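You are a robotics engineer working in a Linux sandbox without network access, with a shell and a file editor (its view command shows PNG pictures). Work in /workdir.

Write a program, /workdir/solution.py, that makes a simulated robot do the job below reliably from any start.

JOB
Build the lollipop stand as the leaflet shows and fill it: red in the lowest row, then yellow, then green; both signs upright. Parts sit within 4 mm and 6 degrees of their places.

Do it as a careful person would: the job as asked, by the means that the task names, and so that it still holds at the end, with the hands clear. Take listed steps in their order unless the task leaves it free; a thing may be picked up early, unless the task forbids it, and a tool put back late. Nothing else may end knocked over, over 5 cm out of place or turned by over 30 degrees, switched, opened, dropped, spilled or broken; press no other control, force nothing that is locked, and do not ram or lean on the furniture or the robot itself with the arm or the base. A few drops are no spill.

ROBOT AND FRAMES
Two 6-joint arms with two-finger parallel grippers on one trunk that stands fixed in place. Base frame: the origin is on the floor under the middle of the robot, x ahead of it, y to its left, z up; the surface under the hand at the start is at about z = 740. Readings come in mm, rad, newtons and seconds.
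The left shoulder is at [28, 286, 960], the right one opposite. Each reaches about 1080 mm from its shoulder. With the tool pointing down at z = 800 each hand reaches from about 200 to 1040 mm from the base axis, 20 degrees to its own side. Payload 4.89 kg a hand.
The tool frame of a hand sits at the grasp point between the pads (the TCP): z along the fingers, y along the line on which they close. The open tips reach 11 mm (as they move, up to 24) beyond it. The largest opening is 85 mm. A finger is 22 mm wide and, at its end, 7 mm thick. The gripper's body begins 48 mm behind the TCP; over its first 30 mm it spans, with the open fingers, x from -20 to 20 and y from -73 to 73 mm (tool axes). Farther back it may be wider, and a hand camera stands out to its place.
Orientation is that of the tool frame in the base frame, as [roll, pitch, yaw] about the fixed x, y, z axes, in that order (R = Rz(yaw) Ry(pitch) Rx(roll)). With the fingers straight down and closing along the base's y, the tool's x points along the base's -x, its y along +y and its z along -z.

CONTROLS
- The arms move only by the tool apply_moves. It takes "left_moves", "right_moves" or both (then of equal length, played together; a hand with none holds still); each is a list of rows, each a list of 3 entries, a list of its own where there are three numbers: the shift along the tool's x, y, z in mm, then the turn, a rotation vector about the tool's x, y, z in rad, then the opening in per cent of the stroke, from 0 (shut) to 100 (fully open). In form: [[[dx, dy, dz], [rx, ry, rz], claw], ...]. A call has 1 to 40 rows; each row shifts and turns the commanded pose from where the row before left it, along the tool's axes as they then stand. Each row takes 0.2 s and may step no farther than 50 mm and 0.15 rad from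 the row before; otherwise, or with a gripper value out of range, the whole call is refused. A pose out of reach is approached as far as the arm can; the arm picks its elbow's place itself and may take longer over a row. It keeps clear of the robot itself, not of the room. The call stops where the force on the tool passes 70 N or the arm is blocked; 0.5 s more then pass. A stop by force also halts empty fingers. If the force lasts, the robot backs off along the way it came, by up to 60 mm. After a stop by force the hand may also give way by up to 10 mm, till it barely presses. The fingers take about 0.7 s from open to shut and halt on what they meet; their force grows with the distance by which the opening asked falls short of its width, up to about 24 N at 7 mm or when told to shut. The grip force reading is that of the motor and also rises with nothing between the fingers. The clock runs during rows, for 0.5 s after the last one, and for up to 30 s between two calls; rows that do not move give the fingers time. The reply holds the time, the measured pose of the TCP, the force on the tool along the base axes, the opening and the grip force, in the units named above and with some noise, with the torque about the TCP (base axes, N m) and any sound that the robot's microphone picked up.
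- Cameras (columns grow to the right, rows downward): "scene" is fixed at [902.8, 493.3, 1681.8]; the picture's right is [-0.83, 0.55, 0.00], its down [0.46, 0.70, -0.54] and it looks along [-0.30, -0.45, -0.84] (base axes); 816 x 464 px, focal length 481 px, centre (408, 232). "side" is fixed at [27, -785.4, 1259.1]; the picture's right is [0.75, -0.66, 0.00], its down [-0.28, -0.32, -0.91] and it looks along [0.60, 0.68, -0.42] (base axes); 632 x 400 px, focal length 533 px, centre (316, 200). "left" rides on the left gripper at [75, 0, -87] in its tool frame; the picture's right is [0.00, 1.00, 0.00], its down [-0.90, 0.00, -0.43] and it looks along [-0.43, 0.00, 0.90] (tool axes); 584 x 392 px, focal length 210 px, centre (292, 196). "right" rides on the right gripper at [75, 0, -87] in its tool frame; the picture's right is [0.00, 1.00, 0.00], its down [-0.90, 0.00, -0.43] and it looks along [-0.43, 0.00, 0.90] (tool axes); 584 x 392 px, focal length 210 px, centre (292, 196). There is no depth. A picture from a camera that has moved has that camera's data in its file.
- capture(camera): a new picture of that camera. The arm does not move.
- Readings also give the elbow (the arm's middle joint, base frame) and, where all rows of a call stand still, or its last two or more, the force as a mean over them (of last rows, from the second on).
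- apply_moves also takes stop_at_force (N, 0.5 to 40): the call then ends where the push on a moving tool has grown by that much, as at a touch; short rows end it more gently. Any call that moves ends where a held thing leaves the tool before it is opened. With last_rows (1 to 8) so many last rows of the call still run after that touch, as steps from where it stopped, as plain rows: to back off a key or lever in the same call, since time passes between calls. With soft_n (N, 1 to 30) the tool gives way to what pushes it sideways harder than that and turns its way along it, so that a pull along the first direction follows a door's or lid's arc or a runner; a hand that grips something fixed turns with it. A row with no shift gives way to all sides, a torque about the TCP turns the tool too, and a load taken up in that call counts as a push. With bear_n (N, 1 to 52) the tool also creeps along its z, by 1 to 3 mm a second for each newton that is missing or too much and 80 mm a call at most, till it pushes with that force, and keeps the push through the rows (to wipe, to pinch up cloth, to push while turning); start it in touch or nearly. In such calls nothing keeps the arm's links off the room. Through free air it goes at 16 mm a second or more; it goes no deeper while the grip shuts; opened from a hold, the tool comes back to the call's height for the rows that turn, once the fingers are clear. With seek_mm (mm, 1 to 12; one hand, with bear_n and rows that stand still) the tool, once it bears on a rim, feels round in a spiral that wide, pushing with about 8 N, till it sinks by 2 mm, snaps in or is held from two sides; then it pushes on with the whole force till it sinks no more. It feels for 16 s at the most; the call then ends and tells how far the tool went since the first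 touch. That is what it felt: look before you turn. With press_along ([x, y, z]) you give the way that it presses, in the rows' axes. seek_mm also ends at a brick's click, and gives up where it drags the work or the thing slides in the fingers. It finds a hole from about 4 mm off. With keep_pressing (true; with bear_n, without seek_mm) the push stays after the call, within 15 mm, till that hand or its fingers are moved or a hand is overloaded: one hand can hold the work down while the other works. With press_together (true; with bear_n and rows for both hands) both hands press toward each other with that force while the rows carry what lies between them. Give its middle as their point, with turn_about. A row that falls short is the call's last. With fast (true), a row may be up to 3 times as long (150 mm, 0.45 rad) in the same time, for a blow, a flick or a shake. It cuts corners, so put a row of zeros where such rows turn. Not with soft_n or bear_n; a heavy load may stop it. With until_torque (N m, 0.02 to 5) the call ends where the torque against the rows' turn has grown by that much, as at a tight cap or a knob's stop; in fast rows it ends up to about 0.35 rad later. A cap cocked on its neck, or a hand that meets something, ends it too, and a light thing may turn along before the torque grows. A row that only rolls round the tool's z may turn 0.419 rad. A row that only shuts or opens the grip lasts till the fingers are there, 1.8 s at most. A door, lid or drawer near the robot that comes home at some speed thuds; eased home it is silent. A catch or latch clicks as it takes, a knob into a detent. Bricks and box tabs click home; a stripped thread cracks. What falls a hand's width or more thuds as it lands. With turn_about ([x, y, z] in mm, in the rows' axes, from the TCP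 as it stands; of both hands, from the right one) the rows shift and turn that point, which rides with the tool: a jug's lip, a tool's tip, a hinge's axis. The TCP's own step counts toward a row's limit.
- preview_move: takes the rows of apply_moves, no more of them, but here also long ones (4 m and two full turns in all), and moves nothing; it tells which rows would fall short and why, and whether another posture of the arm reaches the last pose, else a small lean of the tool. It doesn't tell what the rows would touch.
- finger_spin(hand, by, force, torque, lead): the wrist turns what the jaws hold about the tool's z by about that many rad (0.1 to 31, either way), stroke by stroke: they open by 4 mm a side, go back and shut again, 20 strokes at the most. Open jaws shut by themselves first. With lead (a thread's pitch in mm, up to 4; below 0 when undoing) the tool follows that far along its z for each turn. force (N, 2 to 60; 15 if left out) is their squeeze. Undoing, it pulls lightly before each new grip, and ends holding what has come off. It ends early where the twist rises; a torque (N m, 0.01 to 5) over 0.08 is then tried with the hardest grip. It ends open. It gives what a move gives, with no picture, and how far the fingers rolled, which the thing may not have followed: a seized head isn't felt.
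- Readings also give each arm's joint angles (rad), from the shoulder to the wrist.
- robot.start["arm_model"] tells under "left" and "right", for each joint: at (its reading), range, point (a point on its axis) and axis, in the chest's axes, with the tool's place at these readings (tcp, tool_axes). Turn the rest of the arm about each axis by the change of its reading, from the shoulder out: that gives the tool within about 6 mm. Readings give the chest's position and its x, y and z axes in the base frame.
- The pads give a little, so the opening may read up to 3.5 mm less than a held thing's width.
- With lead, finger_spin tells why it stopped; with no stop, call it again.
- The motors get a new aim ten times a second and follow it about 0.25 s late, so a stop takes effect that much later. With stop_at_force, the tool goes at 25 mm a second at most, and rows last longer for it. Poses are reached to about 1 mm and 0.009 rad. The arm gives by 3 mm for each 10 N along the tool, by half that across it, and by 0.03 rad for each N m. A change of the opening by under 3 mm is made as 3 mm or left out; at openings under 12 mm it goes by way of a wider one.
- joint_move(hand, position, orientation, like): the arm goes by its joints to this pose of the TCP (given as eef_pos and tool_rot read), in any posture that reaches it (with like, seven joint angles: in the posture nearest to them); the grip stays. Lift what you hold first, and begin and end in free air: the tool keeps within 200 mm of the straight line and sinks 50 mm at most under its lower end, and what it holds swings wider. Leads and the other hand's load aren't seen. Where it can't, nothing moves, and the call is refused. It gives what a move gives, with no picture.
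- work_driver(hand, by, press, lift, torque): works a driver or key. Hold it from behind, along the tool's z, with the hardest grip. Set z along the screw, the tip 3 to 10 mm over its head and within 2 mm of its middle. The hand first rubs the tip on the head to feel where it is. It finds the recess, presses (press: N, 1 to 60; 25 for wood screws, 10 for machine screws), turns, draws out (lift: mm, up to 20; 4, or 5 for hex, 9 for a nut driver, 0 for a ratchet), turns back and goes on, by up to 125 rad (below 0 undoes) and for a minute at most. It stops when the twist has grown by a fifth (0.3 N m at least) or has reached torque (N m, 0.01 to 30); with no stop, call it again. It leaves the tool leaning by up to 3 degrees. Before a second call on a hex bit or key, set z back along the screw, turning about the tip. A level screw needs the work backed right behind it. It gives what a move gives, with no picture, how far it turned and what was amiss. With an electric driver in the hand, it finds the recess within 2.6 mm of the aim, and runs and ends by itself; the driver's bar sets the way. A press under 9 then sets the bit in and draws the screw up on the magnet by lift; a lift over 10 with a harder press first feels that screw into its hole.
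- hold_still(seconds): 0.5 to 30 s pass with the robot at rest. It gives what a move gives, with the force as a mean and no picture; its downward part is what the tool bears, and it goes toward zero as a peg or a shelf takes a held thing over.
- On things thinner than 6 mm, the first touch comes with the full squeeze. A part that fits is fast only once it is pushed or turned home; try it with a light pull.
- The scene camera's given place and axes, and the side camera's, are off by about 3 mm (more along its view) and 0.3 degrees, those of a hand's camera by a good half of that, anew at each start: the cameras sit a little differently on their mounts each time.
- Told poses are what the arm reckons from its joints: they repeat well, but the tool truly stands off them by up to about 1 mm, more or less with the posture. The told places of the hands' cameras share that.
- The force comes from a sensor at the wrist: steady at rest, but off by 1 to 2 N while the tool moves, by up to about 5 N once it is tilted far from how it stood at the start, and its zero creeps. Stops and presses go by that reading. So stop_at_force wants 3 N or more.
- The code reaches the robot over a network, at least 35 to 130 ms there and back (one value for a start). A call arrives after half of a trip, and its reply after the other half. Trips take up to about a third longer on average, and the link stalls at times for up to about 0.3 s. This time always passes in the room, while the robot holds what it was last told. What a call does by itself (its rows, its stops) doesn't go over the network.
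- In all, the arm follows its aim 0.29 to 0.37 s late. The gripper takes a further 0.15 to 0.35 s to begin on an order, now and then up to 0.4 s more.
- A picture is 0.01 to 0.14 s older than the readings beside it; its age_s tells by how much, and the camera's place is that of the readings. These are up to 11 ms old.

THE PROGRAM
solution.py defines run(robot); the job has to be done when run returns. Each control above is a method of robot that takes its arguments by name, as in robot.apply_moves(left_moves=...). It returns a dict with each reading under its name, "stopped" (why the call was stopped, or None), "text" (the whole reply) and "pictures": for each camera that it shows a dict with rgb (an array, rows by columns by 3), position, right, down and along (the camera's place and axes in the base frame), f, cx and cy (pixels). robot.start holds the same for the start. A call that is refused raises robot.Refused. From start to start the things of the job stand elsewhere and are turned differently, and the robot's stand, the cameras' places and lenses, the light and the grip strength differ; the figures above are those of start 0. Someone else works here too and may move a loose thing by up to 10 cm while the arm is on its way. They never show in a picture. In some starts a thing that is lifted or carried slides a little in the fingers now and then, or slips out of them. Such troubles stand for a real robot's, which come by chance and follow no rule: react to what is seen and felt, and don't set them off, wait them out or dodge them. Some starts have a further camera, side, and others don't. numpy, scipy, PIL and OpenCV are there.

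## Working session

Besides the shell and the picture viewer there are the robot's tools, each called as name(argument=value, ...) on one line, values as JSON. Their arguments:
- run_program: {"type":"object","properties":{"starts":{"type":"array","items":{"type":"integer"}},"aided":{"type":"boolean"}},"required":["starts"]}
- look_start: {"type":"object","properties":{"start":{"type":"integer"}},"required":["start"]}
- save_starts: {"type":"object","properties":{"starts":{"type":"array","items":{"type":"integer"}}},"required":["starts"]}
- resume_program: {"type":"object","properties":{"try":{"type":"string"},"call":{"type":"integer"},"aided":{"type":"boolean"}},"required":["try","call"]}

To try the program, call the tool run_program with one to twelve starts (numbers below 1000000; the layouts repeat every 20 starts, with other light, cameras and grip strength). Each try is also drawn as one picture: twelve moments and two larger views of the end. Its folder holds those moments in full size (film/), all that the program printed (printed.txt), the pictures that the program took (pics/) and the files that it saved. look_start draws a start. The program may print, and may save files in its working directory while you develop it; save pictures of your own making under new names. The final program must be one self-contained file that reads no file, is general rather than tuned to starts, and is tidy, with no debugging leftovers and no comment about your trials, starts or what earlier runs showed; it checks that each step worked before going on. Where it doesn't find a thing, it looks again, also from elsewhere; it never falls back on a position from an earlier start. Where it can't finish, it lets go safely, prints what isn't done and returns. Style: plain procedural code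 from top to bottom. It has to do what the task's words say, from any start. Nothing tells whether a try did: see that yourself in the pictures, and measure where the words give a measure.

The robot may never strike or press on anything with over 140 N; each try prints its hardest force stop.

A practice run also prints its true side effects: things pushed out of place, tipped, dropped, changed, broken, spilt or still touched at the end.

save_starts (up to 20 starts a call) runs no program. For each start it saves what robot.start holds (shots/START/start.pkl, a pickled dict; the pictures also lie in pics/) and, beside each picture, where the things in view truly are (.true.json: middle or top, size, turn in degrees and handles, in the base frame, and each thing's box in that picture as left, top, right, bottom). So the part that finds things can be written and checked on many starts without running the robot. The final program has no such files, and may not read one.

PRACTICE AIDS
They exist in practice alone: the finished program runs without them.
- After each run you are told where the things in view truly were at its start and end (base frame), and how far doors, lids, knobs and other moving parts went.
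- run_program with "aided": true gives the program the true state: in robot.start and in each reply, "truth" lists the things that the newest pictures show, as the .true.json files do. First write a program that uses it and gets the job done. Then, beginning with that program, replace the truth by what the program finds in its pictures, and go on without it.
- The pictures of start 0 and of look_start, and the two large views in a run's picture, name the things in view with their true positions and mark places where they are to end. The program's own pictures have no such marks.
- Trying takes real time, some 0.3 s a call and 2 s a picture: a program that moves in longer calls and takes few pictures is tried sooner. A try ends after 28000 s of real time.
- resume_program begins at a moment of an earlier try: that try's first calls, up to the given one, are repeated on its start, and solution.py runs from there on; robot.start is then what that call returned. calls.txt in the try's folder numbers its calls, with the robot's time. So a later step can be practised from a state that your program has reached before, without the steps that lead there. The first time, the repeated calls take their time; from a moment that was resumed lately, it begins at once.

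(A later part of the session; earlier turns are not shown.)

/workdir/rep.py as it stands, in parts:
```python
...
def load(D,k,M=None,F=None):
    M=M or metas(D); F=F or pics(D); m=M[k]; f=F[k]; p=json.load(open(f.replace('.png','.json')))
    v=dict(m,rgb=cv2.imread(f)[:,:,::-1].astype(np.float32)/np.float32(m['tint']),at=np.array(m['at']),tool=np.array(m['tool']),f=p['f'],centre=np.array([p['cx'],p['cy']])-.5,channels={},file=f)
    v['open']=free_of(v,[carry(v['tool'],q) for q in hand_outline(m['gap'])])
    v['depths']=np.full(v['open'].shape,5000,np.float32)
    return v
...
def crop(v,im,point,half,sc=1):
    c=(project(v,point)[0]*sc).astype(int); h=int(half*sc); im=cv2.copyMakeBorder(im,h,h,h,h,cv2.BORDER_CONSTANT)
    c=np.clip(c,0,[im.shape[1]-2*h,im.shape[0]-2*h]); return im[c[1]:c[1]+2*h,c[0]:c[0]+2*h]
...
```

```bash
cd /workdir && cat p4.py
```

```text
# ---------------------------------------------------------------- moving and looking

class Setback(Exception):
    """A step did not go as it should."""


SIDES = ("left", "right")
OTHER = {"left": "right", "right": "left"}
REST = {"left": lying(400, 600, 180, 1100) @ DOWN, "right": lying(400, -600, 180, 1100) @ DOWN}

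table_top = boxed([box(0, 1300, -900, 900, TABLE - 200, TABLE)])
hands = {}    # for each side: its pose, its opening, what it holds, and what is known of its camera
things = {}   # where each thing is believed to be
seats = {}    # for each thing that is in its place: its frame on the base
racked = []   # the parts that have not yet been taken from the rack
fallen = []   # the parts that were found lying anyhow
snags = []    # tool poses at which a grasp failed


def solids_of(name, T):
    if kind_of(name) in COLOURS:
        return [solid(T, radius=BALL), solid(T @ shift(z=STICK / 2), (0, 0, STICK / 2 - 1), STICK_RADIUS)]
    return boxed(pieces_of(name, T))


def surroundings(side, but=None, world=None):
    """The solids of all things but one, and of the other arm, which rests unless it holds something."""
    other = hands[OTHER[side]]
    arm = arm_solids(OTHER[side], other["pose"] if other["holds"] else REST[OTHER[side]], 85)
    return arm + [s for name, T in (world or things).items() if name != but for s in solids_of(name, T)]


def load_of(name, grasp):
    """A held thing in the tool frame; a flat part together with the room into which it may slide."""
    sags = (0, 25) if kind_of(name) in PAINT and abs(grasp[1, 1]) > 0.9 else (0,)
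    return [s for sag in sags for s in solids_of(name, inverse(grasp) @ shift(z=-sag))]


def note(reply):
    for side, hand in hands.items():
        hand["pose"] = frame(reply[side + "_eef_pos"], Rotation.from_euler("xyz", reply[side + "_tool_rot"]).as_matrix())
        hand["gap"] = reply[side + "_finger_gap"]
        if hand["holds"]:
            things[hand["holds"]] = hand["pose"] @ inverse(hand["grasp"])


def drive(robot, side, poses, **options):
    """Leads a hand through poses; returns why it was stopped, or None."""
    hand = hands[side]
    poses = [T for before, after in zip([hand["pose"]] + poses, poses) for T in line(before, after, 49, 8.4)]
    for first in range(0, len(poses), 40):
        rows, aim = [], hand["pose"]
        for T in poses[first:first + 40]:
            step, aim = inverse(aim) @ T, T
            rows.append([step[:3, 3].tolist(), Rotation.from_matrix(step[:3, :3]).as_rotvec().tolist(), hand["opening"] / 0.85])
        reply = robot.apply_moves(**{side + "_moves": rows}, **options)
        note(reply)
        log(side, len(rows), options, reply, aim)  # dbg
        if hand["holds"] and hand["opening"] == 0 and hand["gap"] < hand["width"] - 2.5:
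            things[hand["holds"]], hand["holds"] = hand["taken_from"], None
            raise Setback("it slipped out of the fingers")
        if reply["stopped"]:
            return reply["stopped"]
    return None


def slide(robot, side, goal, step=44.0, **options):
    return drive(robot, side, line(hands[side]["pose"], goal, step), **options)


def grip(robot, side, opening):
    hands[side]["opening"] = opening
    drive(robot, side, [hands[side]["pose"]])
    return hands[side]["gap"]


def go(robot, side, goal, opening=None, insist=True):
    """Takes a hand to a pose by a clear way, after the other hand has made room; returns whether it got there.

    The fingers narrow before the move and widen after it, so that the hand keeps the shape the way was checked for.
    """
    hand, other = hands[side], hands[OTHER[side]]
    if goal is not REST[side] and not other["holds"] and apart(other["pose"], REST[OTHER[side]])[0] > 15:
        go(robot, OTHER[side], REST[OTHER[side]], 85)
    if opening is not None and opening < hand["opening"]:
        grip(robot, side, opening)
    load = load_of(hand["holds"], hand["grasp"]) if hand["holds"] else ()
    way = route(side, hand["pose"], goal, hand["gap"], table_top + surroundings(side, hand["holds"]), load)
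    if way is None:
        raise Setback("there is no clear way")
    stop = drive(robot, side, way)
    if not stop and 1.5 < sum(apart(hand["pose"], goal)) < 25:
        stop = slide(robot, side, goal)
    there = sum(apart(hand["pose"], goal)) < 6
    if stop or insist and not there:
        raise Setback(f"the arm did not get there ({stop or 'out of reach'})")
    if there and opening is not None and opening > hand["opening"]:
        grip(robot, side, opening)
    return there


def camera_frame(picture):
    u, _, w = np.linalg.svd(np.array([picture["right"], picture["down"], picture["along"]], float).T)
    return frame(picture["position"], u @ w)


def take_picture(robot, side):
    hand, reply = hands[side], robot.capture(camera=side)
    picture = reply["pictures"][side]
    told = camera_frame(picture)
    view = {"side": side, "rgb": picture["rgb"].astype(np.float32) / hand["tint"], "channels": {},
            "at": told @ hand["correction"], "tool": told @ inverse(hand["mount"]),
            "f": picture["f"], "centre": np.array([picture["cx"], picture["cy"]]) - 0.5,
            "depths": np.full(picture["rgb"].shape[:2], 5000, np.float32)}
    view["open"] = free_of(view, [carry(view["tool"], piece) for piece in hand_outline(hand["gap"])])
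    snap(view, reply)  # dbg
    return view


def look(robot, side, point, azimuths, slope, distance):
    """Pictures of a point from each azimuth that can be reached, at about a slope from the vertical."""
    views = []
    for azimuth in azimuths:
        poses = np.array([lying(*point[:2], azimuth + swing, point[2]) @ turn("y", slope * share) @ shift(z=distance + extra)
                          @ turn("z", roll) @ turn("y", -11) @ DOWN @ shift(-75, 0, 87)
                          for share, swing, extra in ((1, 0, 0), (1, 15, 0), (1, -15, 0), (0.6, 0, 0), (0.6, 0, 50))
                          for roll in (0, 60, -60, 120, -120, 180)])
        obstacles = table_top + surroundings(side)
        for pose in poses[clearance(side, poses, 85, obstacles) > 20][:4]:
            if route(side, hands[side]["pose"], pose, hands[side]["gap"], obstacles) and go(robot, side, pose, 85, insist=False):
                views.append(take_picture(robot, side))
                break
    return views


def by_reach(point):
    return sorted(SIDES, key=lambda side: np.linalg.norm(point - SHOULDER * MIRROR[side]))


def survey(robot, attempt):
    """Pictures of the whole table from above, from other places at each attempt."""
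    offset = ((0, 0), (-30, 45), (10, -45), (-60, 0))[attempt % 4]
    stations = {"left": ((560, 260, 15), (740, 260, 0)), "right": ((560, -400, 15), (740, -400, 0), (740, -100, 0), (560, -100, 15))}
    views = []
    for side in sorted(SIDES, key=lambda side: -apart(hands[side]["pose"], REST[side])[0]):
        for x, y, lean in stations[side]:
            go(robot, side, lying(x + offset[0], y + offset[1], 180, 1060) @ turn("y", -lean) @ DOWN, 85)
            views.append(take_picture(robot, side))
    return views


# ---------------------------------------------------------------- learning where things are

FLAT = np.array([1, 1, 0, 0, 0, 0.25])
WIDE = (12, 6, 3, 2.5)


def loose(kind):
    return [name for name in things if kind_of(name) == kind and name not in seats]


def set_base(T):
    things["base"] = T
    things.update({name: T @ seat for name, seat in seats.items()})


def others(*names):
    """The pieces of all things that may hide something, but for the named ones."""
    return [piece for name, T in things.items() if name not in (*names, "base", "leaflet") for piece in pieces_of(name, T)]


def past_things(views, *names):
    """Pictures that know where the base and the other things block the sight of the named ones."""
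    return [behind(view, others(*names) + pieces_of("base", things["base"])) for view in views]


def calibrate(robot, side):
    """Sees the base from four sides, which shows how the hand's camera really sits."""
    base, views = things["base"], []
    for swing in (-125, -45, 45, 125):
        azimuth = heading(base[:3, 3] - SHOULDER * MIRROR[side]) + 180 + swing
        poses = np.array([lying(*base[:2, 3], azimuth + change, 940) @ shift(-40) @ DOWN for change in (0, 15, -15, 30, -30)])
        for pose in poses[clearance(side, poses, 85, surroundings(side), margin=3) > 15][:1]:
            go(robot, side, pose, 85)
            views.append(take_picture(robot, side))
    base, share, correction = fit_outline([(view, SHAPES["base"], "dark") for view in views], base, 20 * FLAT, WIDE,
                                          camera=[1.2, 1.2, 2, 0.15, 0.15, 0.15])
    LOG("cal", side, round(share, 2), six(correction), six(base))  # dbg
    if share < 0.55:
        raise Setback("the base is not where it was seen")
    set_base(base)
    return views, correction


def face_base(views):
    """Turns the base's frame so that its front is at the slot of the price plate."""
    def slot_depth(base):
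        points = carry(base @ SEATS["plate"][0], [[(x, y, 12) for x in range(-36, 37, 6)] for y in (-7, 0, 7)])
        shades = np.array([sample(channel(view, "shade"), project(view, points)[0], np.nan) for view in views])
        return np.nanmedian(shades[:, 1] - np.maximum(shades[:, 0], shades[:, 2]))

    LOG("slot", [slot_depth(things["base"] @ turn("z", yaw)) for yaw in (0, 180)])  # dbg
    set_base(max((things["base"] @ turn("z", yaw) for yaw in (0, 180)), key=slot_depth))


def find_rack(views):
    score, rack = search(views, rack_probes(racked), range(0, 360, 3), cell=4)[0]
    LOG("rack", round(score, 2), six(rack))  # dbg
    if score > 0.45:
        things["rack"] = rack
        things.update({name: rack @ IN_RACK[name] for name in racked})
    elif racked:
        raise Setback("the rack is not to be seen")


def uncovered(view, name):
    """A picture without what may hide an upright flat part or look like it, and without its foot."""
    local, half = inverse(things[name]), np.abs(SHAPES[kind_of(name)])[..., 0].max()
    front = np.sign(carry(local, view["at"][:3, 3])[1])
    hiding = [piece for other, at in things.items() if other not in (name, "base", "rack", "leaflet") for piece in pieces_of(other, at)
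              if kind_of(other) == kind_of(name) or (front * carry(local, piece)[:, 1]).max() > 0]
    return without(view, hiding + [carry(things[name], box(-half - 3, half + 3, -4, 4, -10, 13))])


def fit_base(views, spread=2, reaches=(8, 4, 2.5)):
    """The base's frame as its outline and those of the cheeks on it show it, and the share that was met."""
    sights = [(without(view, others()), SHAPES["base"], "dark") for view in views]
    sights += [(uncovered(view, name), pieces_of(name, seat), "blue") for name, seat in seats.items() if kind_of(name) == "cheek" for view in views]
    base, share, _ = fit_outline(sights, things["base"], spread * FLAT, reaches)
    LOG("base", len(views), round(share, 2), six(inverse(things["base"]) @ base), off("base", base))  # dbg
    return base, share


def fit_part(views, name):
    """A part's frame as the pictures show it, and whether they show it well."""
    T, kind = things[name], kind_of(name)
    if kind == "rail":
        views = [without(view, others(*(n for n in things if kind_of(n) in ("cheek", "rail", "rack", "block"))), 1) for view in views]
        T, rings = fit_dots(views, RAIL_HOLES, T, "blue", 6, (5, 5, 5, 0.5, 4, 3))
        LOG("fit", name, rings, six(T), off(name, T))  # dbg
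        return T, rings >= max(4, 2.4 * len(views))
    standing = T[2, 2] > 0.98 and not any(hand["holds"] for hand in hands.values())
    if standing:
        T = T @ turned(name, "x", np.degrees(np.arcsin(T[2, 1])) * -(kind == "plate"))
    sights = [(uncovered(view, name), SHAPES[kind], PAINT[kind]) for view in views]
    T, share, _ = fit_outline(sights, T, (5, 5, 5, 0.15 if standing and kind == "plate" else 2, 3, 3), WIDE)
    LOG("fit", name, round(share, 2), six(T), off(name, T))  # dbg
    return T, share > 0.5


def find_block(views):
    score, block = search(views, rim_probes("is wood", 75, 95, 28, 1, 9), range(0, 180, 4), cell=4)[0]
    LOG("block", round(score, 2), six(block))  # dbg
    if score < 0.55:
        raise Setback("the block is not to be seen")
    things["block"] = fit_dots(views, BLOCK_HOLES, block, "shade", 2.5, 20 * FLAT, 10)[0]


def find_table_edge(views):
    """Notes where the table ends on the right."""
    area = np.repeat(things["block"][:2, 3], 2) + [-260, 0, -520, -130]
    light, seen = plan_map(views, "light", TABLE, area, 1.0)
    steps = np.median((light[:, 6:] - light[:, :-6]) * (seen[:, 6:] == seen[:, :-6]), axis=0)
    edge = area[2] + 3 + np.argmax(np.convolve(steps, np.ones(5), "same"))
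    LOG("edge", edge - things["block"][1, 3], steps.max())  # dbg
    table_top[:] = boxed([box(0, 1300, edge - 2, 900, TABLE - 200, TABLE)])


def find_base(views):
    """Finds the base again: where it was, or else anywhere on the table."""
    old = things["base"]
    base, share = fit_base(views, 4)
    if share < 0.5:
        set_base(search(views, base_probes(), heading(old[:3, 0]) + np.arange(-60, 61, 3))[0][1])
        base, share = fit_base(views, 10, WIDE)
    set_base(base if share >= 0.5 and sum(apart(base, old)) > 4 else old)
    if share < 0.5:
        raise Setback("the base is not to be seen")


def renew(kind, frames):
    """Replaces what is believed of the loose things of a kind."""
    for name in loose(kind):
        del things[name]
    for T in frames:
        things[next(f"{kind} {n}" for n in itertools.count(1) if f"{kind} {n}" not in things)] = T


def find_rails(views):
    """Notes the loose rails; returns whether all were found."""
    taken, found = [things[name] for name in seats if kind_of(name) == "rail"], []
    if len(taken) == 3:
        return True
    guesses = [things[name] for name in loose("rail")] + [things["base"] @ seat for seat in SEATS["rail"] if seats]
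    for T in guesses + [T for _, T in search(views, rail_probes(), range(0, 180, 2), count=12, spacing=15)]:
        T, rings = fit_dots(views, RAIL_HOLES, T, "blue", 6, 6 * FLAT, 5)
        LOG("rail 0", rings, six(T))  # dbg
        clear = all(nearness(np.array([solids_of("rail", T)]), solids_of("rail", other))[0] > -8 for other in found + taken)
        if rings >= 4 and clear:
            found.append(T)
        if len(found + taken) == 3:
            break
    renew("rail", found)
    return len(found + taken) == 3


def find_fallen(robot, name, views):
    """Finds a part that may lie anyhow: roughly in pictures of the table, then from close by."""
    kind = kind_of(name)
    alike = [piece for other, T in things.items() if other != name and kind_of(other) in (kind, PAINT.get(kind), "leaflet") for piece in pieces_of(other, T)]
    guesses = [things["base"] @ seat for seat in SEATS[kind]] + [things["rack"] @ T for other, T in IN_RACK.items() if other == name]
    views = [without(view, alike) for view in past_things(views, name)]
    things[name], score = hunt(views, kind, guesses + [things.get(name, guesses[0])], things["base"])
    LOG("hunt", name, round(score), six(things[name]))  # dbg
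    middle = carry(things[name], middle_of(name))
    close = []
    for side, azimuths in zip(by_reach(middle), ([55, 125, 235, 305], [20, 90, 160, 200, 270, 340])):
        if len(close) < 3:
            close += look(robot, side, middle, heading(things[name][:3, 0]) + np.array(azimuths), 40, 270)
    views += [without(view, alike) for view in past_things(close, name)]
    things[name], score = hunt(views, kind, guesses + [things[name]], things["base"])
    LOG("hunt", name, round(score), six(things[name]), things[name][2, :3].round(2).tolist(), off(name, things[name]))  # dbg
    if score < 30:
        del things[name]
        raise Setback("it is not to be seen")
    if kind == "rail":
        rolled = [things[name] @ turned(name, "x", roll) for roll in (180, 0, 90, -90, 45, -45)]
        T, rings = max((fit_dots(close, RAIL_HOLES, T, "blue", 6, (5, 5, 5, 3, 3, 3)) for T in rolled), key=lambda fit: fit[1])
        LOG("rolls", rings, T[2, :3].round(2).tolist())  # dbg
        things[name] = T if rings >= 3 else rolled[0]
    else:
        T, seen = fit_part(close, name)
        things[name] = T if seen else things[name]
        if kind != "cheek":
            things[name] = print_upward(past_things(close, name), kind, things[name])
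    fallen.append(name)


def find_lollipops(robot, views, colour):
    """Notes the loose lollipops of a colour, with a closer look at doubtful ones; returns whether all were found."""
    def prepared(views):
        return [without(view, alike, 3) for view in past_things(views, *(name for hue in COLOURS for name in loose(hue)))]

    def is_new(centre):
        return len(planted + found) < 4 and all(np.linalg.norm(centre - T[:3, 3]) > 20 for T in planted + found)

    planted, found, doubts = [things[name] for name in seats if kind_of(name) == colour], [], []
    if len(planted) == 4:
        return True
    alike = [piece for T in planted for piece in pieces_of(colour, T)] + pieces_of("plate", things.get("plate", np.eye(4))) * (colour == "yellow")
    views = prepared(views)
    balls = find_balls(views, colour, WORK_AREA, (13, 27, 41, 60, 80))
    if seats:
        balls += find_balls(views, colour, np.repeat(things["base"][:2, 3], 2) + [-150, 150, -150, 150], range(70, 180, 13))
    pictured = [s for name in ("leaflet", "sign") if name in things for s in solids_of(name, things[name])]
    for _, centre in sorted(balls, key=lambda ball: -ball[0]):
        if is_new(centre) and nearness(np.array([[solid(shift(*centre))]]), pictured)[0] > 8:
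            T, wrapper, stick = spot_lollipop(views, colour, centre)
            LOG(colour, centre, T[:3, 3], np.round(T[:3, 2], 2).tolist(), round(wrapper, 2), round(stick, 2))  # dbg
            if wrapper > 0.78 and stick > 0.3 and is_new(T[:3, 3]):
                found.append(T)
            elif wrapper > 0.4:
                doubts.append((wrapper, T[:3, 3]))
    for centre in [centre for _, centre in sorted(doubts, key=lambda doubt: -doubt[0]) if is_new(centre)][:5]:
        if is_new(centre):
            close = prepared(look(robot, by_reach(centre)[0], centre, (0, 90, 180, 270), 25, 200))
            T, wrapper, stick = spot_lollipop(close or views, colour, centre)
            LOG("doubt", colour, centre, T[:3, 3], np.round(T[:3, 2], 2).tolist(), round(wrapper, 2), round(stick, 2))  # dbg
            if wrapper > 0.68 and stick > 0.1 and is_new(T[:3, 3]):
                found.append(T)
    renew(colour, found)
    return len(planted + found) == 4


def learn_table(robot, attempt):
    """Finds all things, and the tint and the true place of each hand's camera."""
    things.clear()
    for hand in hands.values():
        hand.update(tint=np.ones(3, np.float32), correction=np.eye(4))
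    views = survey(robot, attempt)
    for side in SIDES:
        hands[side]["tint"] = table_tint([view for view in views if view["side"] == side])
    views = [dict(view, rgb=view["rgb"] / hands[view["side"]]["tint"]) for view in views]
    for name, *pattern in (("leaflet", leaflet_probes(), range(-9, 10, 3), BACK_AREA, 4), ("base", base_probes(), range(0, 180, 3))):
        score, things[name] = search(views, *pattern)[0]
        LOG(name, round(score, 2), six(things[name]))  # dbg
        if score < 0.55:
            raise Setback(f"the {name} is not to be seen")
    racked[:] = IN_RACK
    find_rack(views)
    for side in sorted(SIDES, key=lambda side: -apart(hands[side]["pose"], REST[side])[0]):
        close, correction = calibrate(robot, side)
        hands[side]["correction"] = correction
        views = [dict(view, at=view["at"] @ correction) if view["side"] == side else view for view in views + close]
    face_base(views)
    find_block(views)
    find_table_edge(views)
    if not all([find_rails(views)] + [find_lollipops(robot, views, colour) for colour in COLOURS]):
        raise Setback("not all rails and lollipops are to be seen")
```

```bash
cd /workdir && python3 -c "
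from PIL import Image
import json
n=['503_left','508_left','511_left','516_left','523_right','528_right','533_right','547_right','550_right']
W=Image.new('RGB',(584*3,392*3))
for i,k in enumerate(n):
    W.paste(Image.open(f'runs/040_start117/pics/{k}.png'),(584*(i%3),392*(i//3)))
W.save('v/m.png')
print(json.load(open('runs/040_start117/pics/528_right.json')))
"
```

```text
{'position': [691.6, -141.3, 893.8], 'right': [0.9975, -0.0653, 0.0282], 'down': [-0.0521, -0.3999, 0.915], 'along': [-0.0484, -0.9142, -0.4024], 'f': 210.3, 'cx': 292.0, 'cy': 196.0, 'age_s': 0.04}
```

View /workdir/v/m.png

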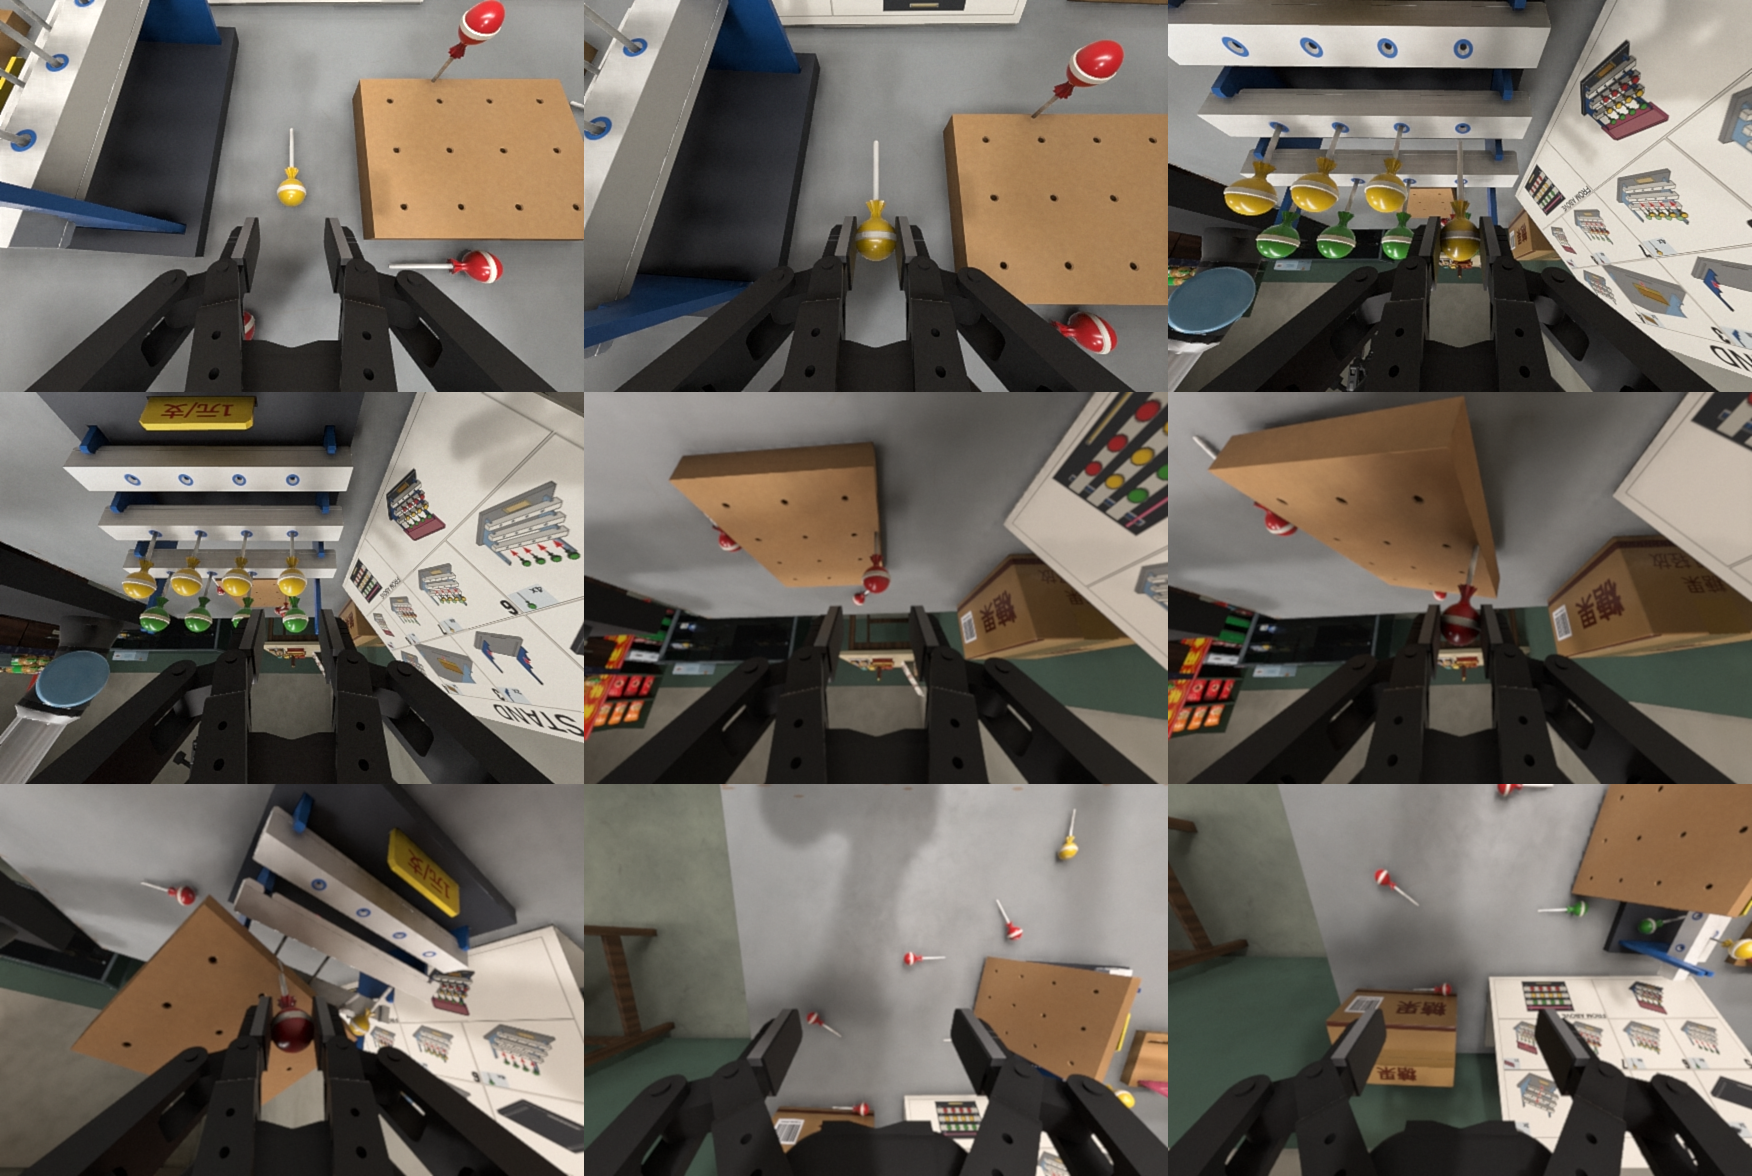

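```bash
cd /workdir && cat rep.py dbg.py res.py exl.py build.sh final.sh lg.sh lf.sh; ls runs | grep -E "start(17|37|57|77|117)$"; sed -n 1,200p p1.py
```

```text
# replay helpers: loads the program + a run's pictures
import json,glob,sys,time,pickle,os
for f in ('p1.py','p2.py','p3.py','dbg.py','p4.py','p5.py'): exec(open('/workdir/'+f).read())
def LOG(*a): print(*a)
LAST['p']={}
def rundir(n,s=None): return sorted(glob.glob(f'/workdir/runs/{n:03d}_start{"*" if s is None else s}'))
def metas(D): return [json.loads(l) for l in open(D+'/meta.jsonl')]
def pics(D): return sorted([f for f in glob.glob(D+'/pics/*.png') if not os.path.basename(f).startswith('000')],key=lambda f:int(os.path.basename(f).split('_')[0]))
def load(D,k,M=None,F=None):
    M=M or metas(D); F=F or pics(D); m=M[k]; f=F[k]; p=json.load(open(f.replace('.png','.json')))
    v=dict(m,rgb=cv2.imread(f)[:,:,::-1].astype(np.float32)/np.float32(m['tint']),at=np.array(m['at']),tool=np.array(m['tool']),f=p['f'],centre=np.array([p['cx'],p['cy']])-.5,channels={},file=f)
    v['open']=free_of(v,[carry(v['tool'],q) for q in hand_outline(m['gap'])])
    v['depths']=np.full(v['open'].shape,5000,np.float32)
    return v
def state(v):
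    things.clear(); seats.clear()
    things.update({k:np.array(a) for k,a in v['things'].items()})
    seats.update({k:inverse(things['base'])@things[k] for k in v['seats']})
    LAST['p']={'truth':v['truth']}
def show(v,pieces=(),pts=(),sc=1):
    im=np.clip(v['rgb']*(0.65+0.35*v['open'][...,None]),0,255).astype(np.uint8)[:,:,::-1].copy()
    im=cv2.resize(im,None,fx=sc,fy=sc,interpolation=cv2.INTER_CUBIC)
    for P in pieces:
        q,n=outline_samples(v,[P])
        for a in project(v,q)[0]: cv2.circle(im,tuple(int(k) for k in (a+.5)*sc),0,(0,255,255),1)
    for p in pts: cv2.circle(im,tuple(int(k) for k in np.clip((project(v,p)[0]+.5)*sc,-9999,9999)),1,(255,255,0),-1)
    return im
def crop(v,im,point,half,sc=1):
    c=(project(v,point)[0]*sc).astype(int); h=int(half*sc); im=cv2.copyMakeBorder(im,h,h,h,h,cv2.BORDER_CONSTANT)
    c=np.clip(c,0,[im.shape[1]-2*h,im.shape[0]-2*h]); return im[c[1]:c[1]+2*h,c[0]:c[0]+2*h]
def sheet(ims,cols,name='v/a.png'):
    ims=list(ims)+[np.zeros_like(ims[0])]*(-len(ims)%cols)
    cv2.imwrite('/workdir/'+name,np.vstack([np.hstack(ims[i:i+cols]) for i in range(0,len(ims),cols)]))

import json
LAST={}; META=[]
def LOG(*a):
    with open('log.txt','a') as f: print(*a,file=f)
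np.set_printoptions(precision=1, suppress=True, linewidth=200)
def six(T):
    return np.concatenate([T[:3, 3], Rotation.from_matrix(T[:3, :3]).as_rotvec(degrees=True)])
def log(side, n, options, reply, aim):
    h = hands[side]; LAST['r']=reply; LAST['n']=LAST.get('n',0)+1
    o={k:v for k,v in options.items() if k!='press_along'}
    LOG(f"   .{LAST['n']} {side[0]} t{reply['time']:.0f} n{n} {o or ''} at{h['pose'][:3,3]} err{six(inverse(aim) @ h['pose'])} F{reply[side + '_wrist_force']} gap{h['gap']}",
          reply['stopped'] or '', [l for l in reply['text'].split('\n') if 'sound' in l.lower() or 'seek' in l.lower()] or '')
def truths(reply=None):
    t=(reply or LAST['r']).get('truth') or []
    return t['things'] if isinstance(t,dict) else t
def snap(view, reply):
    import sys
    LAST['n']=LAST.get('n',0)+1; LAST['p']=reply
    f=sys._getframe(2); who=f.f_code.co_name+'<'+f.f_back.f_code.co_name
    h=hands[view['side']]
    LOG(f"   #{LAST['n']} picture {len(META)} {who}")
    META.append(dict(n=LAST['n'],side=view['side'],who=who,at=view['at'].tolist(),tool=view['tool'].tolist(),gap=h['gap'],tint=h['tint'].tolist(),holds=h['holds'],
        things={k:v.round(4).tolist() for k,v in things.items()},seats=list(seats),truth=[{a:x[a] for a in('name','centre','yaw','tilt')} for x in truths(reply)]))
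    with open('meta.jsonl','a') as g: g.write(json.dumps(META[-1])+'\n')
TRUE={'cheek':('stepped cheek',80),'plate':('price plate',21),'rail':('white rail',12.5),'sign':('pink sign',47.5),'red':('strawberry lollipop',29),'yellow':('lemon lollipop',29),'base':('stand base',9),'green':('x',0)}
def off(name,T):
    n,z=TRUE[kind_of(name)]; E=T@shift(z=z); c=[t for t in truths(LAST['p']) if t['name']==n]
    if not c: return ''
    x=min(c,key=lambda x:np.linalg.norm(x['centre']-E[:3,3]))
    return f"truth{carry(inverse(E),x['centre'])}t{x['tilt']}"

# ---- practice harness: takes up the program's state from an earlier run
def restore(robot, D, k):
    import glob,os
    M=[json.loads(l) for l in open('/workdir/runs/'+D+'/meta.jsonl')]; m=M[k]
    for side in SIDES: hands[side]={"opening":85.0,"holds":None,"width":0.0,"engaged":False}
    things.update({a:np.array(b) for a,b in m['things'].items()})
    seats.update({a:inverse(things['base'])@things[a] for a in m['seats']})
    racked[:]=[n for n in IN_RACK if n not in seats]
    table_top[:]=boxed([box(0,1300,things['block'][1,3]-331,900,TABLE-200,TABLE)])
    F=sorted([f for f in glob.glob('/workdir/runs/'+D+'/pics/*.json') if not os.path.basename(f).startswith('000')],key=lambda f:int(os.path.basename(f).split('_')[0]))
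    for side in SIDES:
        j=max(i for i,x in enumerate(M) if x['side']==side); told=camera_frame(json.load(open(F[j])))
        hands[side].update(tint=np.float32(M[j]['tint']),correction=inverse(told)@np.array(M[j]['at']),mount=inverse(np.array(M[j]['tool']))@told)
    note(robot.hold_still(seconds=0.5)); LAST['n']=m['n']+1
    return m

# ---- practice harness: resumes before the lollipops and lets some fall
AT={533:('032_start31',78),869:('032_start32',111),581:('032_start34',79),554:('032_start22',78)}
DROPS={'green':2,'yellow':2,'red':2}
def run(robot):
    D,k=min(AT.items(),key=lambda e:abs(e[0]-robot.start['time']))[1]
    restore(robot,D,k); robot=Dropper(robot); LAST['n']-=4
    try: fill_rows(robot); print('rows done')
    except Setback as t: print('not done',t)
    for side in SIDES: go(robot, side, REST[side], 85)
#!/bin/bash
# build.sh file... : concatenates
cat "$@" > /workdir/solution.py && python -m py_compile /workdir/solution.py
#!/bin/bash
# final.sh : the clean build
cd /workdir; cat p1.py p2.py p3.py p4.py p5.py | grep -v '# dbg$' > solution.py && python -m py_compile solution.py && python -m pyflakes solution.py 2>/dev/null; grep -n 'LOG\|snap(\|six(' solution.py; wc solution.py
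#!/bin/bash
# lg.sh rundir : log without moves and detections
grep -v '^   [.#]' runs/$1/log.txt | grep -v '^\(green\|red\|yellow\) \[' | grep -v '^\(leaflet\|block\|slot\|rail [01]\)'
#!/bin/bash
# lf.sh rundir : only the recovery story
./lg.sh $1 | grep -v '^\(base\|fit\|pre\|held\|rings\|swing\|hole\|stands\|site\|cal\|rack\|edge\|left\|doubt\|print\)' | grep -v '^hunt [a-z 0-9]* \[[^]]*\]$' | cut -c1-150
006_start17
030_start17
040_start117
"""Builds the lollipop stand in the leaflet's order and fills it. Lengths in mm, angles in degrees."""
import itertools

import cv2
import numpy as np
from scipy.optimize import least_squares
from scipy.spatial.transform import Rotation

# ---------------------------------------------------------------- frames

TABLE = 740.0
UP = np.array([0.0, 0.0, 1.0])


def unit(v):
    return v / np.linalg.norm(v, axis=-1, keepdims=True)


def frame(position=(0, 0, 0), rotation=np.eye(3)):
    T = np.eye(4)
    T[:3, :3], T[:3, 3] = rotation, position
    return T


def shift(x=0.0, y=0.0, z=0.0):
    return frame((x, y, z))


def turn(axis, degrees):
    i, j = {"x": (1, 2), "y": (2, 0), "z": (0, 1)}[axis]
    c, s = np.cos(np.radians(degrees)), np.sin(np.radians(degrees))
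    T = np.eye(4)
    T[i, i], T[i, j], T[j, i], T[j, j] = c, -s, s, c
    return T


def nudge(six):
    """A frame from three shifts and a rotation vector in degrees."""
    return frame(six[:3], cv2.Rodrigues(np.radians(np.asarray(six[3:], float)))[0])


def inverse(T):
    return frame(-T[:3, :3].T @ T[:3, 3], T[:3, :3].T)


def carry(T, points):
    return np.asarray(points, float) @ T[:3, :3].T + T[:3, 3]


def lying(x, y, yaw, z=TABLE):
    return shift(x, y, z) @ turn("z", yaw)


def pointing(position, direction):
    """A frame with z along a direction and x as nearly upward as it can be."""
    z = unit(np.asarray(direction, float))
    y = unit(np.cross(z, UP + [1e-3, 0, 0]))
    return frame(position, np.array([np.cross(y, z), y, z]).T)


def heading(v):
    return np.degrees(np.arctan2(v[1], v[0]))


def between(a, b):
    return np.degrees(np.arccos(np.clip(np.sum(unit(a) * unit(b), axis=-1), -1, 1)))


def apart(A, B):
    """Distance and angle between two frames."""
    cosine = (np.trace(A[:3, :3].T @ B[:3, :3]) - 1) / 2
    return np.linalg.norm(A[:3, 3] - B[:3, 3]), np.degrees(np.arccos(np.clip(cosine, -1, 1)))


def box(x0, x1, y0, y1, z0, z1):
    """The eight corners of a box; 4, 2 and 1 are the neighbours of corner 0 along x, y and z."""
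    return np.array(list(itertools.product((x0, x1), (y0, y1), (z0, z1))), float)


# Tool pointing down, with its camera on the +x side.
DOWN = turn("x", 180)
DIRECTIONS = np.array([(turn("z", a) @ turn("y", dip))[:3, 0] for dip in range(-39, 90, 3)
                       for a in np.arange(0, 360, 1.5 / np.cos(np.radians(dip)))])

# ---------------------------------------------------------------- the parts
# Each part has its origin under its middle. The base's x runs from front to back; the other parts
# have x along their length (a cheek's toward its low end) and y through their thickness.

SHAPES = {
    "base": [box(-94, 94, -122, 122, 0, 18)],
    "block": [box(-75, 75, -95, 95, 0, 28)],
    "rack": [box(-63, 63, -134, 134, 0, 18)],
    "rail": [box(-118, 118, -12, 12, 0, 25)],
    "plate": [box(-40, 40, -2, 2, 0, 38), box(-37, 37, -2, 2, 0, 42)],
    "sign": [box(-118, 118, -2, 2, 0, 85), box(-113, 113, -2, 2, 0, 90), box(-108, 108, -2, 2, 0, 95)],
    "cheek": [box(a, b, -3, 3, 0, top) for a, b, top in (
        (-72, -64.5, 160), (-59.5, -52, 160), (-72, -52, 140), (-72, -44.6, 85), (-72, -10, 78), (-19.4, -10, 85),
        (-72, -2.6, 61), (-72, 32, 54), (22.6, 32, 61), (-72, 39.4, 37), (-72, 72, 30), (64.6, 72, 37))],
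    # The leaflet, from the middle of its foot, with its prop, the carton beside it and the wall behind it.
    "leaflet": [carry(turn("y", 30), box(0, 6, -212, 212, 0, 308)), box(150, 260, -212, 212, 0, 268),
                box(-5, 260, -640, -212, 0, 125), box(205, 400, -1100, 900, 0, 900)],
}
COLOURS = ("green", "yellow", "red")
SHAPES.update({colour: [box(-11, 11, -11, 11, -12, 12), box(-2, 2, -2, 2, 12, 71)] for colour in COLOURS})
HOLES = (-69.0, -23.0, 23.0, 69.0)
BLOCK_HOLES = np.array([(x, y, 28.0) for x in (-50, 0, 50) for y in HOLES])
RAIL_HOLES = np.array([(x, 0.0, 25.0) for x in HOLES])
BALL, STICK, STICK_RADIUS, HOLE_DEPTH = 12.5, 71.0, 2.0, 17.0
WRAPPER = ((0, 12.0), (6, 8.3), (11, 4.8), (16, 3.3), (20, 4.5))

# Where the parts stand in the rack, and where they belong on the base.
IN_RACK = {
    "cheek 1": lying(-45, 40, 90, 6), "cheek 2": lying(1, 40, 90, 6),
    "plate": lying(-45, -85, 90, 6), "sign": lying(45, 0, 90, 6),
}
SEATS = {
    "cheek": [lying(9, y, 180, 6) for y in (-100, 100)], "plate": [lying(-81, 0, 90, 6)],
    "rail": [lying(x, 0, 90, z) for x, z in ((-43, 31), (-1, 55), (41, 79))], "sign": [lying(71, 0, 90, 136)],
}


def kind_of(name):
    return name.split()[0]


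def middle_of(name):
    corners = np.vstack(SHAPES[kind_of(name)])
    return (corners.min(0) + corners.max(0)) / 2


def turned(name, axis, degrees):
    """A turn of a part about an axis through its middle."""
    return shift(*middle_of(name)) @ turn(axis, degrees) @ shift(*-middle_of(name))


def pieces_of(name, T):
    return [carry(T, piece) for piece in SHAPES[kind_of(name)]]


# ---------------------------------------------------------------- the hand

def tip_reach(gap):
    """How far the finger tips stand beyond the TCP at an opening."""
    return np.sqrt(57.15 ** 2 - (gap / 2 - 4.9) ** 2) - 32.4


def hand_outline(gap):
    """Convex pieces, in the tool frame, that cover the hand as its own camera sees it."""
    face, tip = gap / 2, tip_reach(gap)
    pieces = [box(-21, 21, -42, 42, -80, -47)]
    for side in (-1, 1):
        pad = box(-11, 11, face, face + 12, tip - 38, tip)
        link = np.vstack([box(-15, 15, face - 3, face + 33, tip - 52, tip - 38), box(-20, 20, 5, 72, -80, -60)])
        pieces += [pad * [1, side, 1], link * [1, side, 1]]
    return pieces
```

```bash
cd /workdir && python3 -c "
from PIL import Image
import json
W=Image.new('RGB',(1500,1000))
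for i,(k,b) in enumerate([('503_left',(380,0,530,150)),('508_left',(400,20,550,170)),('523_right',(215,90,365,240)),('528_right',(215,110,365,260)),('533_right',(215,130,365,280))]):
    W.paste(Image.open(f'runs/040_start117/pics/{k}.png').crop(b).resize((500,500),Image.LANCZOS),(500*(i%3),500*(i//3)))
W.save('v/m.png')
"
```

```text
(no output)
```

View /workdir/v/m.png

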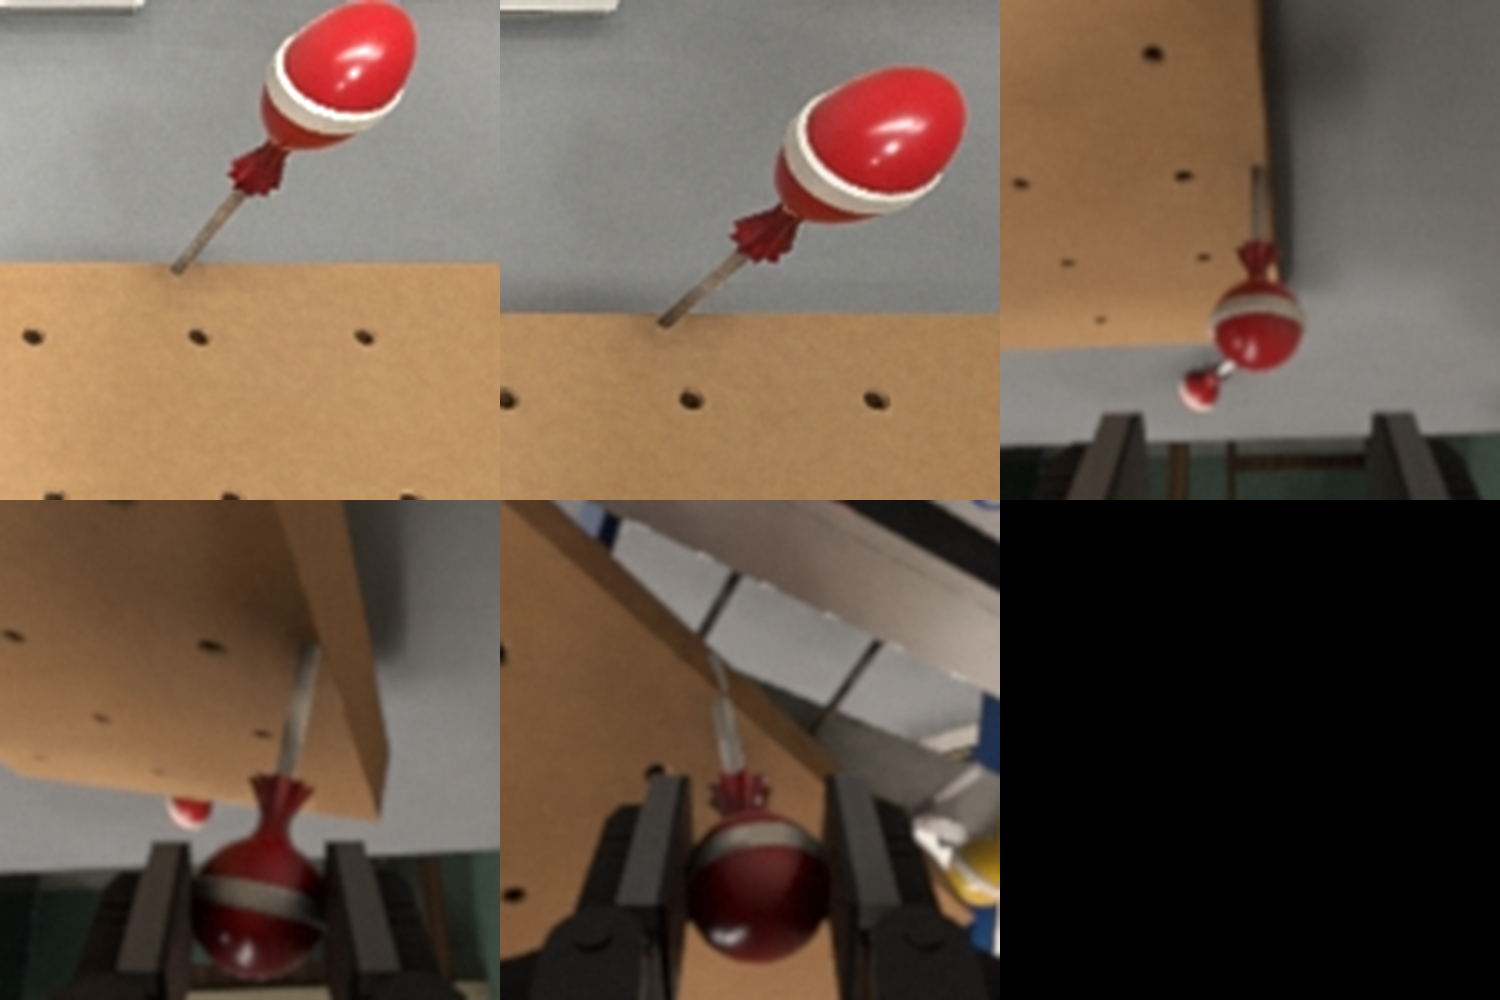

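```bash
cd /workdir && cat runs/030_start17/printed.txt; grep -n "^red\|^block" runs/030_start17/log.txt | head -20; ./lf.sh 030_start17 | head -60; cat exp2.py
```

```text
a cheek: it slipped out of the fingers
a cheek: it slipped out of the fingers
a rail: it slipped out of the fingers
a rail: it slipped out of the fingers
a rail: the fingers did not close on it
Not done: skipped, and the steps after it.
45:block 0.83 [ 612. -296.  740.    0.    0.    0.]
58:red [472.5 -95.  753. ] [469.8 -96.  752.5] [-0.88, -0.46, -0.11] 0.9 0.79
59:red [ 685.  -272.5  820. ] [ 685.7 -274.5  818.5] [-0.2, 0.77, 0.6] 0.78 0.14
60:red [ 517.5 -287.5  753. ] [ 517.3 -292.8  752.5] [-0.02, 1.0, -0.1] 0.84 0.76
61:red [ 640. -485.  753.] [ 639.4 -485.3  753.5] [0.26, 0.93, 0.25] 0.72 0.46
62:red [ 642.5 -465.   767. ] [ 639.4 -485.3  753.6] [0.27, 0.93, 0.24] 0.73 0.47
63:red [ 522.5 -267.5  767. ] [ 517.3 -292.8  752.5] [-0.02, 1.0, -0.1] 0.84 0.76
64:red [492.5 -80.  781. ] [469.8 -96.  752.5] [-0.88, -0.46, -0.11] 0.9 0.79
140:block 0.93 [ 612. -292.  740.    0.    0.    0.]
166:red [ 685. -270.  820.] [ 685.  -269.9  822.7] [0.08, -0.25, -0.97] 0.94 0.12
167:red [ 517.5 -287.5  753. ] [ 516.6 -291.4  752.5] [-0.02, 0.99, -0.12] 0.87 0.83
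168:red [ 640.  -482.5  753. ] [ 640.4 -487.7  748.4] [0.2, 0.91, 0.37] 0.69 0.54
169:red [470. -95. 753.] [470.3 -95.3 752.5] [-0.88, -0.47, -0.1] 0.87 0.83
170:red [ 700.  -317.5  753. ] [ 693.9 -310.4  762.3] [0.84, 0.49, -0.24] 0.42 0.35
171:red [ 642.5 -462.5  767. ] [ 639.9 -486.4  750.9] [0.25, 0.92, 0.29] 0.72 0.64
172:red [ 692.5 -297.5  781. ] [ 692.8 -307.9  766.6] [0.85, 0.44, -0.3] 0.44 0.29
240:block 0.91 [ 612. -296.  740.    0.    0.    0.]
264:red [ 685. -270.  820.] [ 684.9 -269.8  822.5] [0.03, -0.12, -0.99] 0.92 0.04
265:red [ 517.5 -287.5  753. ] [ 517.4 -291.5  753.6] [-0.03, 1.0, -0.08] 0.89 0.74
266:red [ 640.  -482.5  753. ] [ 640.1 -486.   749.2] [0.24, 0.91, 0.35] 0.67 0.42
===== clearing the site
===== a cheek
way left cheek 1 2.4 [-17.4   0.   83.5 178.5   0.  -23.5] 20 [702.5 364.4 746.3]
DROP at row 7 of 11
!!!!! a cheek it slipped out of the fingers
hunt cheek 1 2767 [582.5  99.3 763.7 -47.6 -97.6  96.9] [-0.02, -1.0, -0.02] truth[0.3 1.4 0.3]t90
way right cheek 1 -3.7 [-41.  -21.   82.4 -92.1 -92.1 -51.1] 74 [582.4  99.3 762.4]
DROP at row 2 of 13
!!!!! a cheek it slipped out of the fingers
hunt cheek 1 2475 [582.3  79.5 762.8 -51.8 -91.9  91.9] [-0.01, -1.0, -0.0] truth[0.9 1.5 0.8]t90
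way right cheek 1 -3.2 [-41.  -21.   82.4 -92.1 -92.1 -51.1] 74 [581.7  79.8 762.5]
peer 4 0.98 [-0.   4.1  0.5  3.  -0.   0. ] [ 0.9  1.1  1.2 -0.2 -1.1 -0.3] truth[ 0.6 -0.  -1.4]t2
sits [ 0.2  0.7  1.7  0.1 -0.4 -0.3]
===== a cheek
way left cheek 2 -0.9 [-17.4   0.   71.5 178.5   0.  -23.5] 15 [748.6 360.3 746.8]
peer 3 0.83 [ 0.  0. -4. -0.  0.  0.] [ 0.5  1.4  1.3 -0.   0.1 -0. ] truth[ 0.8 -1.1 -1.8]t0
sits [ 0.3 -0.4  0.7  0.  -0.   0.3]
===== the price plate
way left plate 5.7 [  0.   0.  44. 180.   0.   0.] 20 [691.5 240.1 747.1]
sits [ 0.3  0.3  0.7  0.  -0.   0.1]
===== a rail
way left rail 1 7.0 [ -0.   -0.   26.5   0.  180.    0. ] 40 [634.  299.1 740.8]
sits [-0.5 -0.   1.  -0.   0.  -0.2]
===== a rail
way left rail 2 7.0 [  0.    0.   26.5 180.    0.    0. ] 40 [321.6  69.3 740.5]
DROP at row 10 of 21
!!!!! a rail it slipped out of the fingers
hunt rail 3 91 [494.8  41.1 739.2  -0.1   0.1  91.3] [-0.0, 0.0, 1.0] truth[-0.1 -2.2  0.3]t180
rolls 0 [-0.0, 0.0, -1.0]
way left rail 3 4.8 [  75.   -0.  -16.   -0.   -0. -180.] 40 [494.8  41.1 764.2]
DROP at row 21 of 33
!!!!! a rail it slipped out of the fingers
way left rail 2 7.0 [  0.    0.   26.5 180.    0.    0. ] 40 [536.2 333.3 741. ]
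!!!!! a rail the fingers did not close on it
way left rail 2 7.0 [ -0.   -0.   26.5   0.  180.    0. ] 40 [468.7 137.  741. ]
sits [-0.2 -0.2  0.9  0.   0.1 -0.1]
===== a rail
way left rail 3 7.0 [  0.    0.   26.5 180.    0.    0. ] 40 [513.7 419.3 740.8]
sits [ 0.1 -0.1  0.6  0.   0.1  0.1]

# ---- practice harness: lets parts fall on purpose to test the recovery
DROPS={'cheek':2,'plate':1,'rail':2}; RNG=np.random.default_rng(); SEEN=[None]
SKIP=False
_run=run; _bring=bring; ARM=[None]
class Dropper:
    def __init__(s,r): s.r=r; s.start=r.start; s.rng=np.random.default_rng()
    def __getattr__(s,n): return getattr(s.r,n)
    def apply_moves(s,**k):
        side=ARM[0]
        if side and side+'_moves' in k:
            ARM[0]=None; rows=k[side+'_moves']; i=int(s.rng.uniform(0,1)**0.12*len(rows))
            LOG('DROP at row',i,'of',len(rows))
            rows=rows[:i+4]
            for row in rows[i:]: row[2]=min(100,(hands[side]['width']+16)/0.85)
            s.r.apply_moves(**{side+'_moves':rows})
            s.r.hold_still(seconds=1.5)
            return s.r.apply_moves(**{side+'_moves':[[[0,0,0],[0,0,0],0]]})
        return s.r.apply_moves(**k)
def bring(robot,side,target):
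    k=kind_of(hands[side]['holds'])
    new=SEEN[0] is not hands[side]['taken_from']; SEEN[0]=hands[side]['taken_from']
    if DROPS.get(k) and new and RNG.random()<0.65:
        DROPS[k]-=1; ARM[0]=side
    _bring(robot,side,target)
if SKIP:
    def fill_rows(robot): raise Setback('skipped')
def run(robot): _run(Dropper(robot))
```

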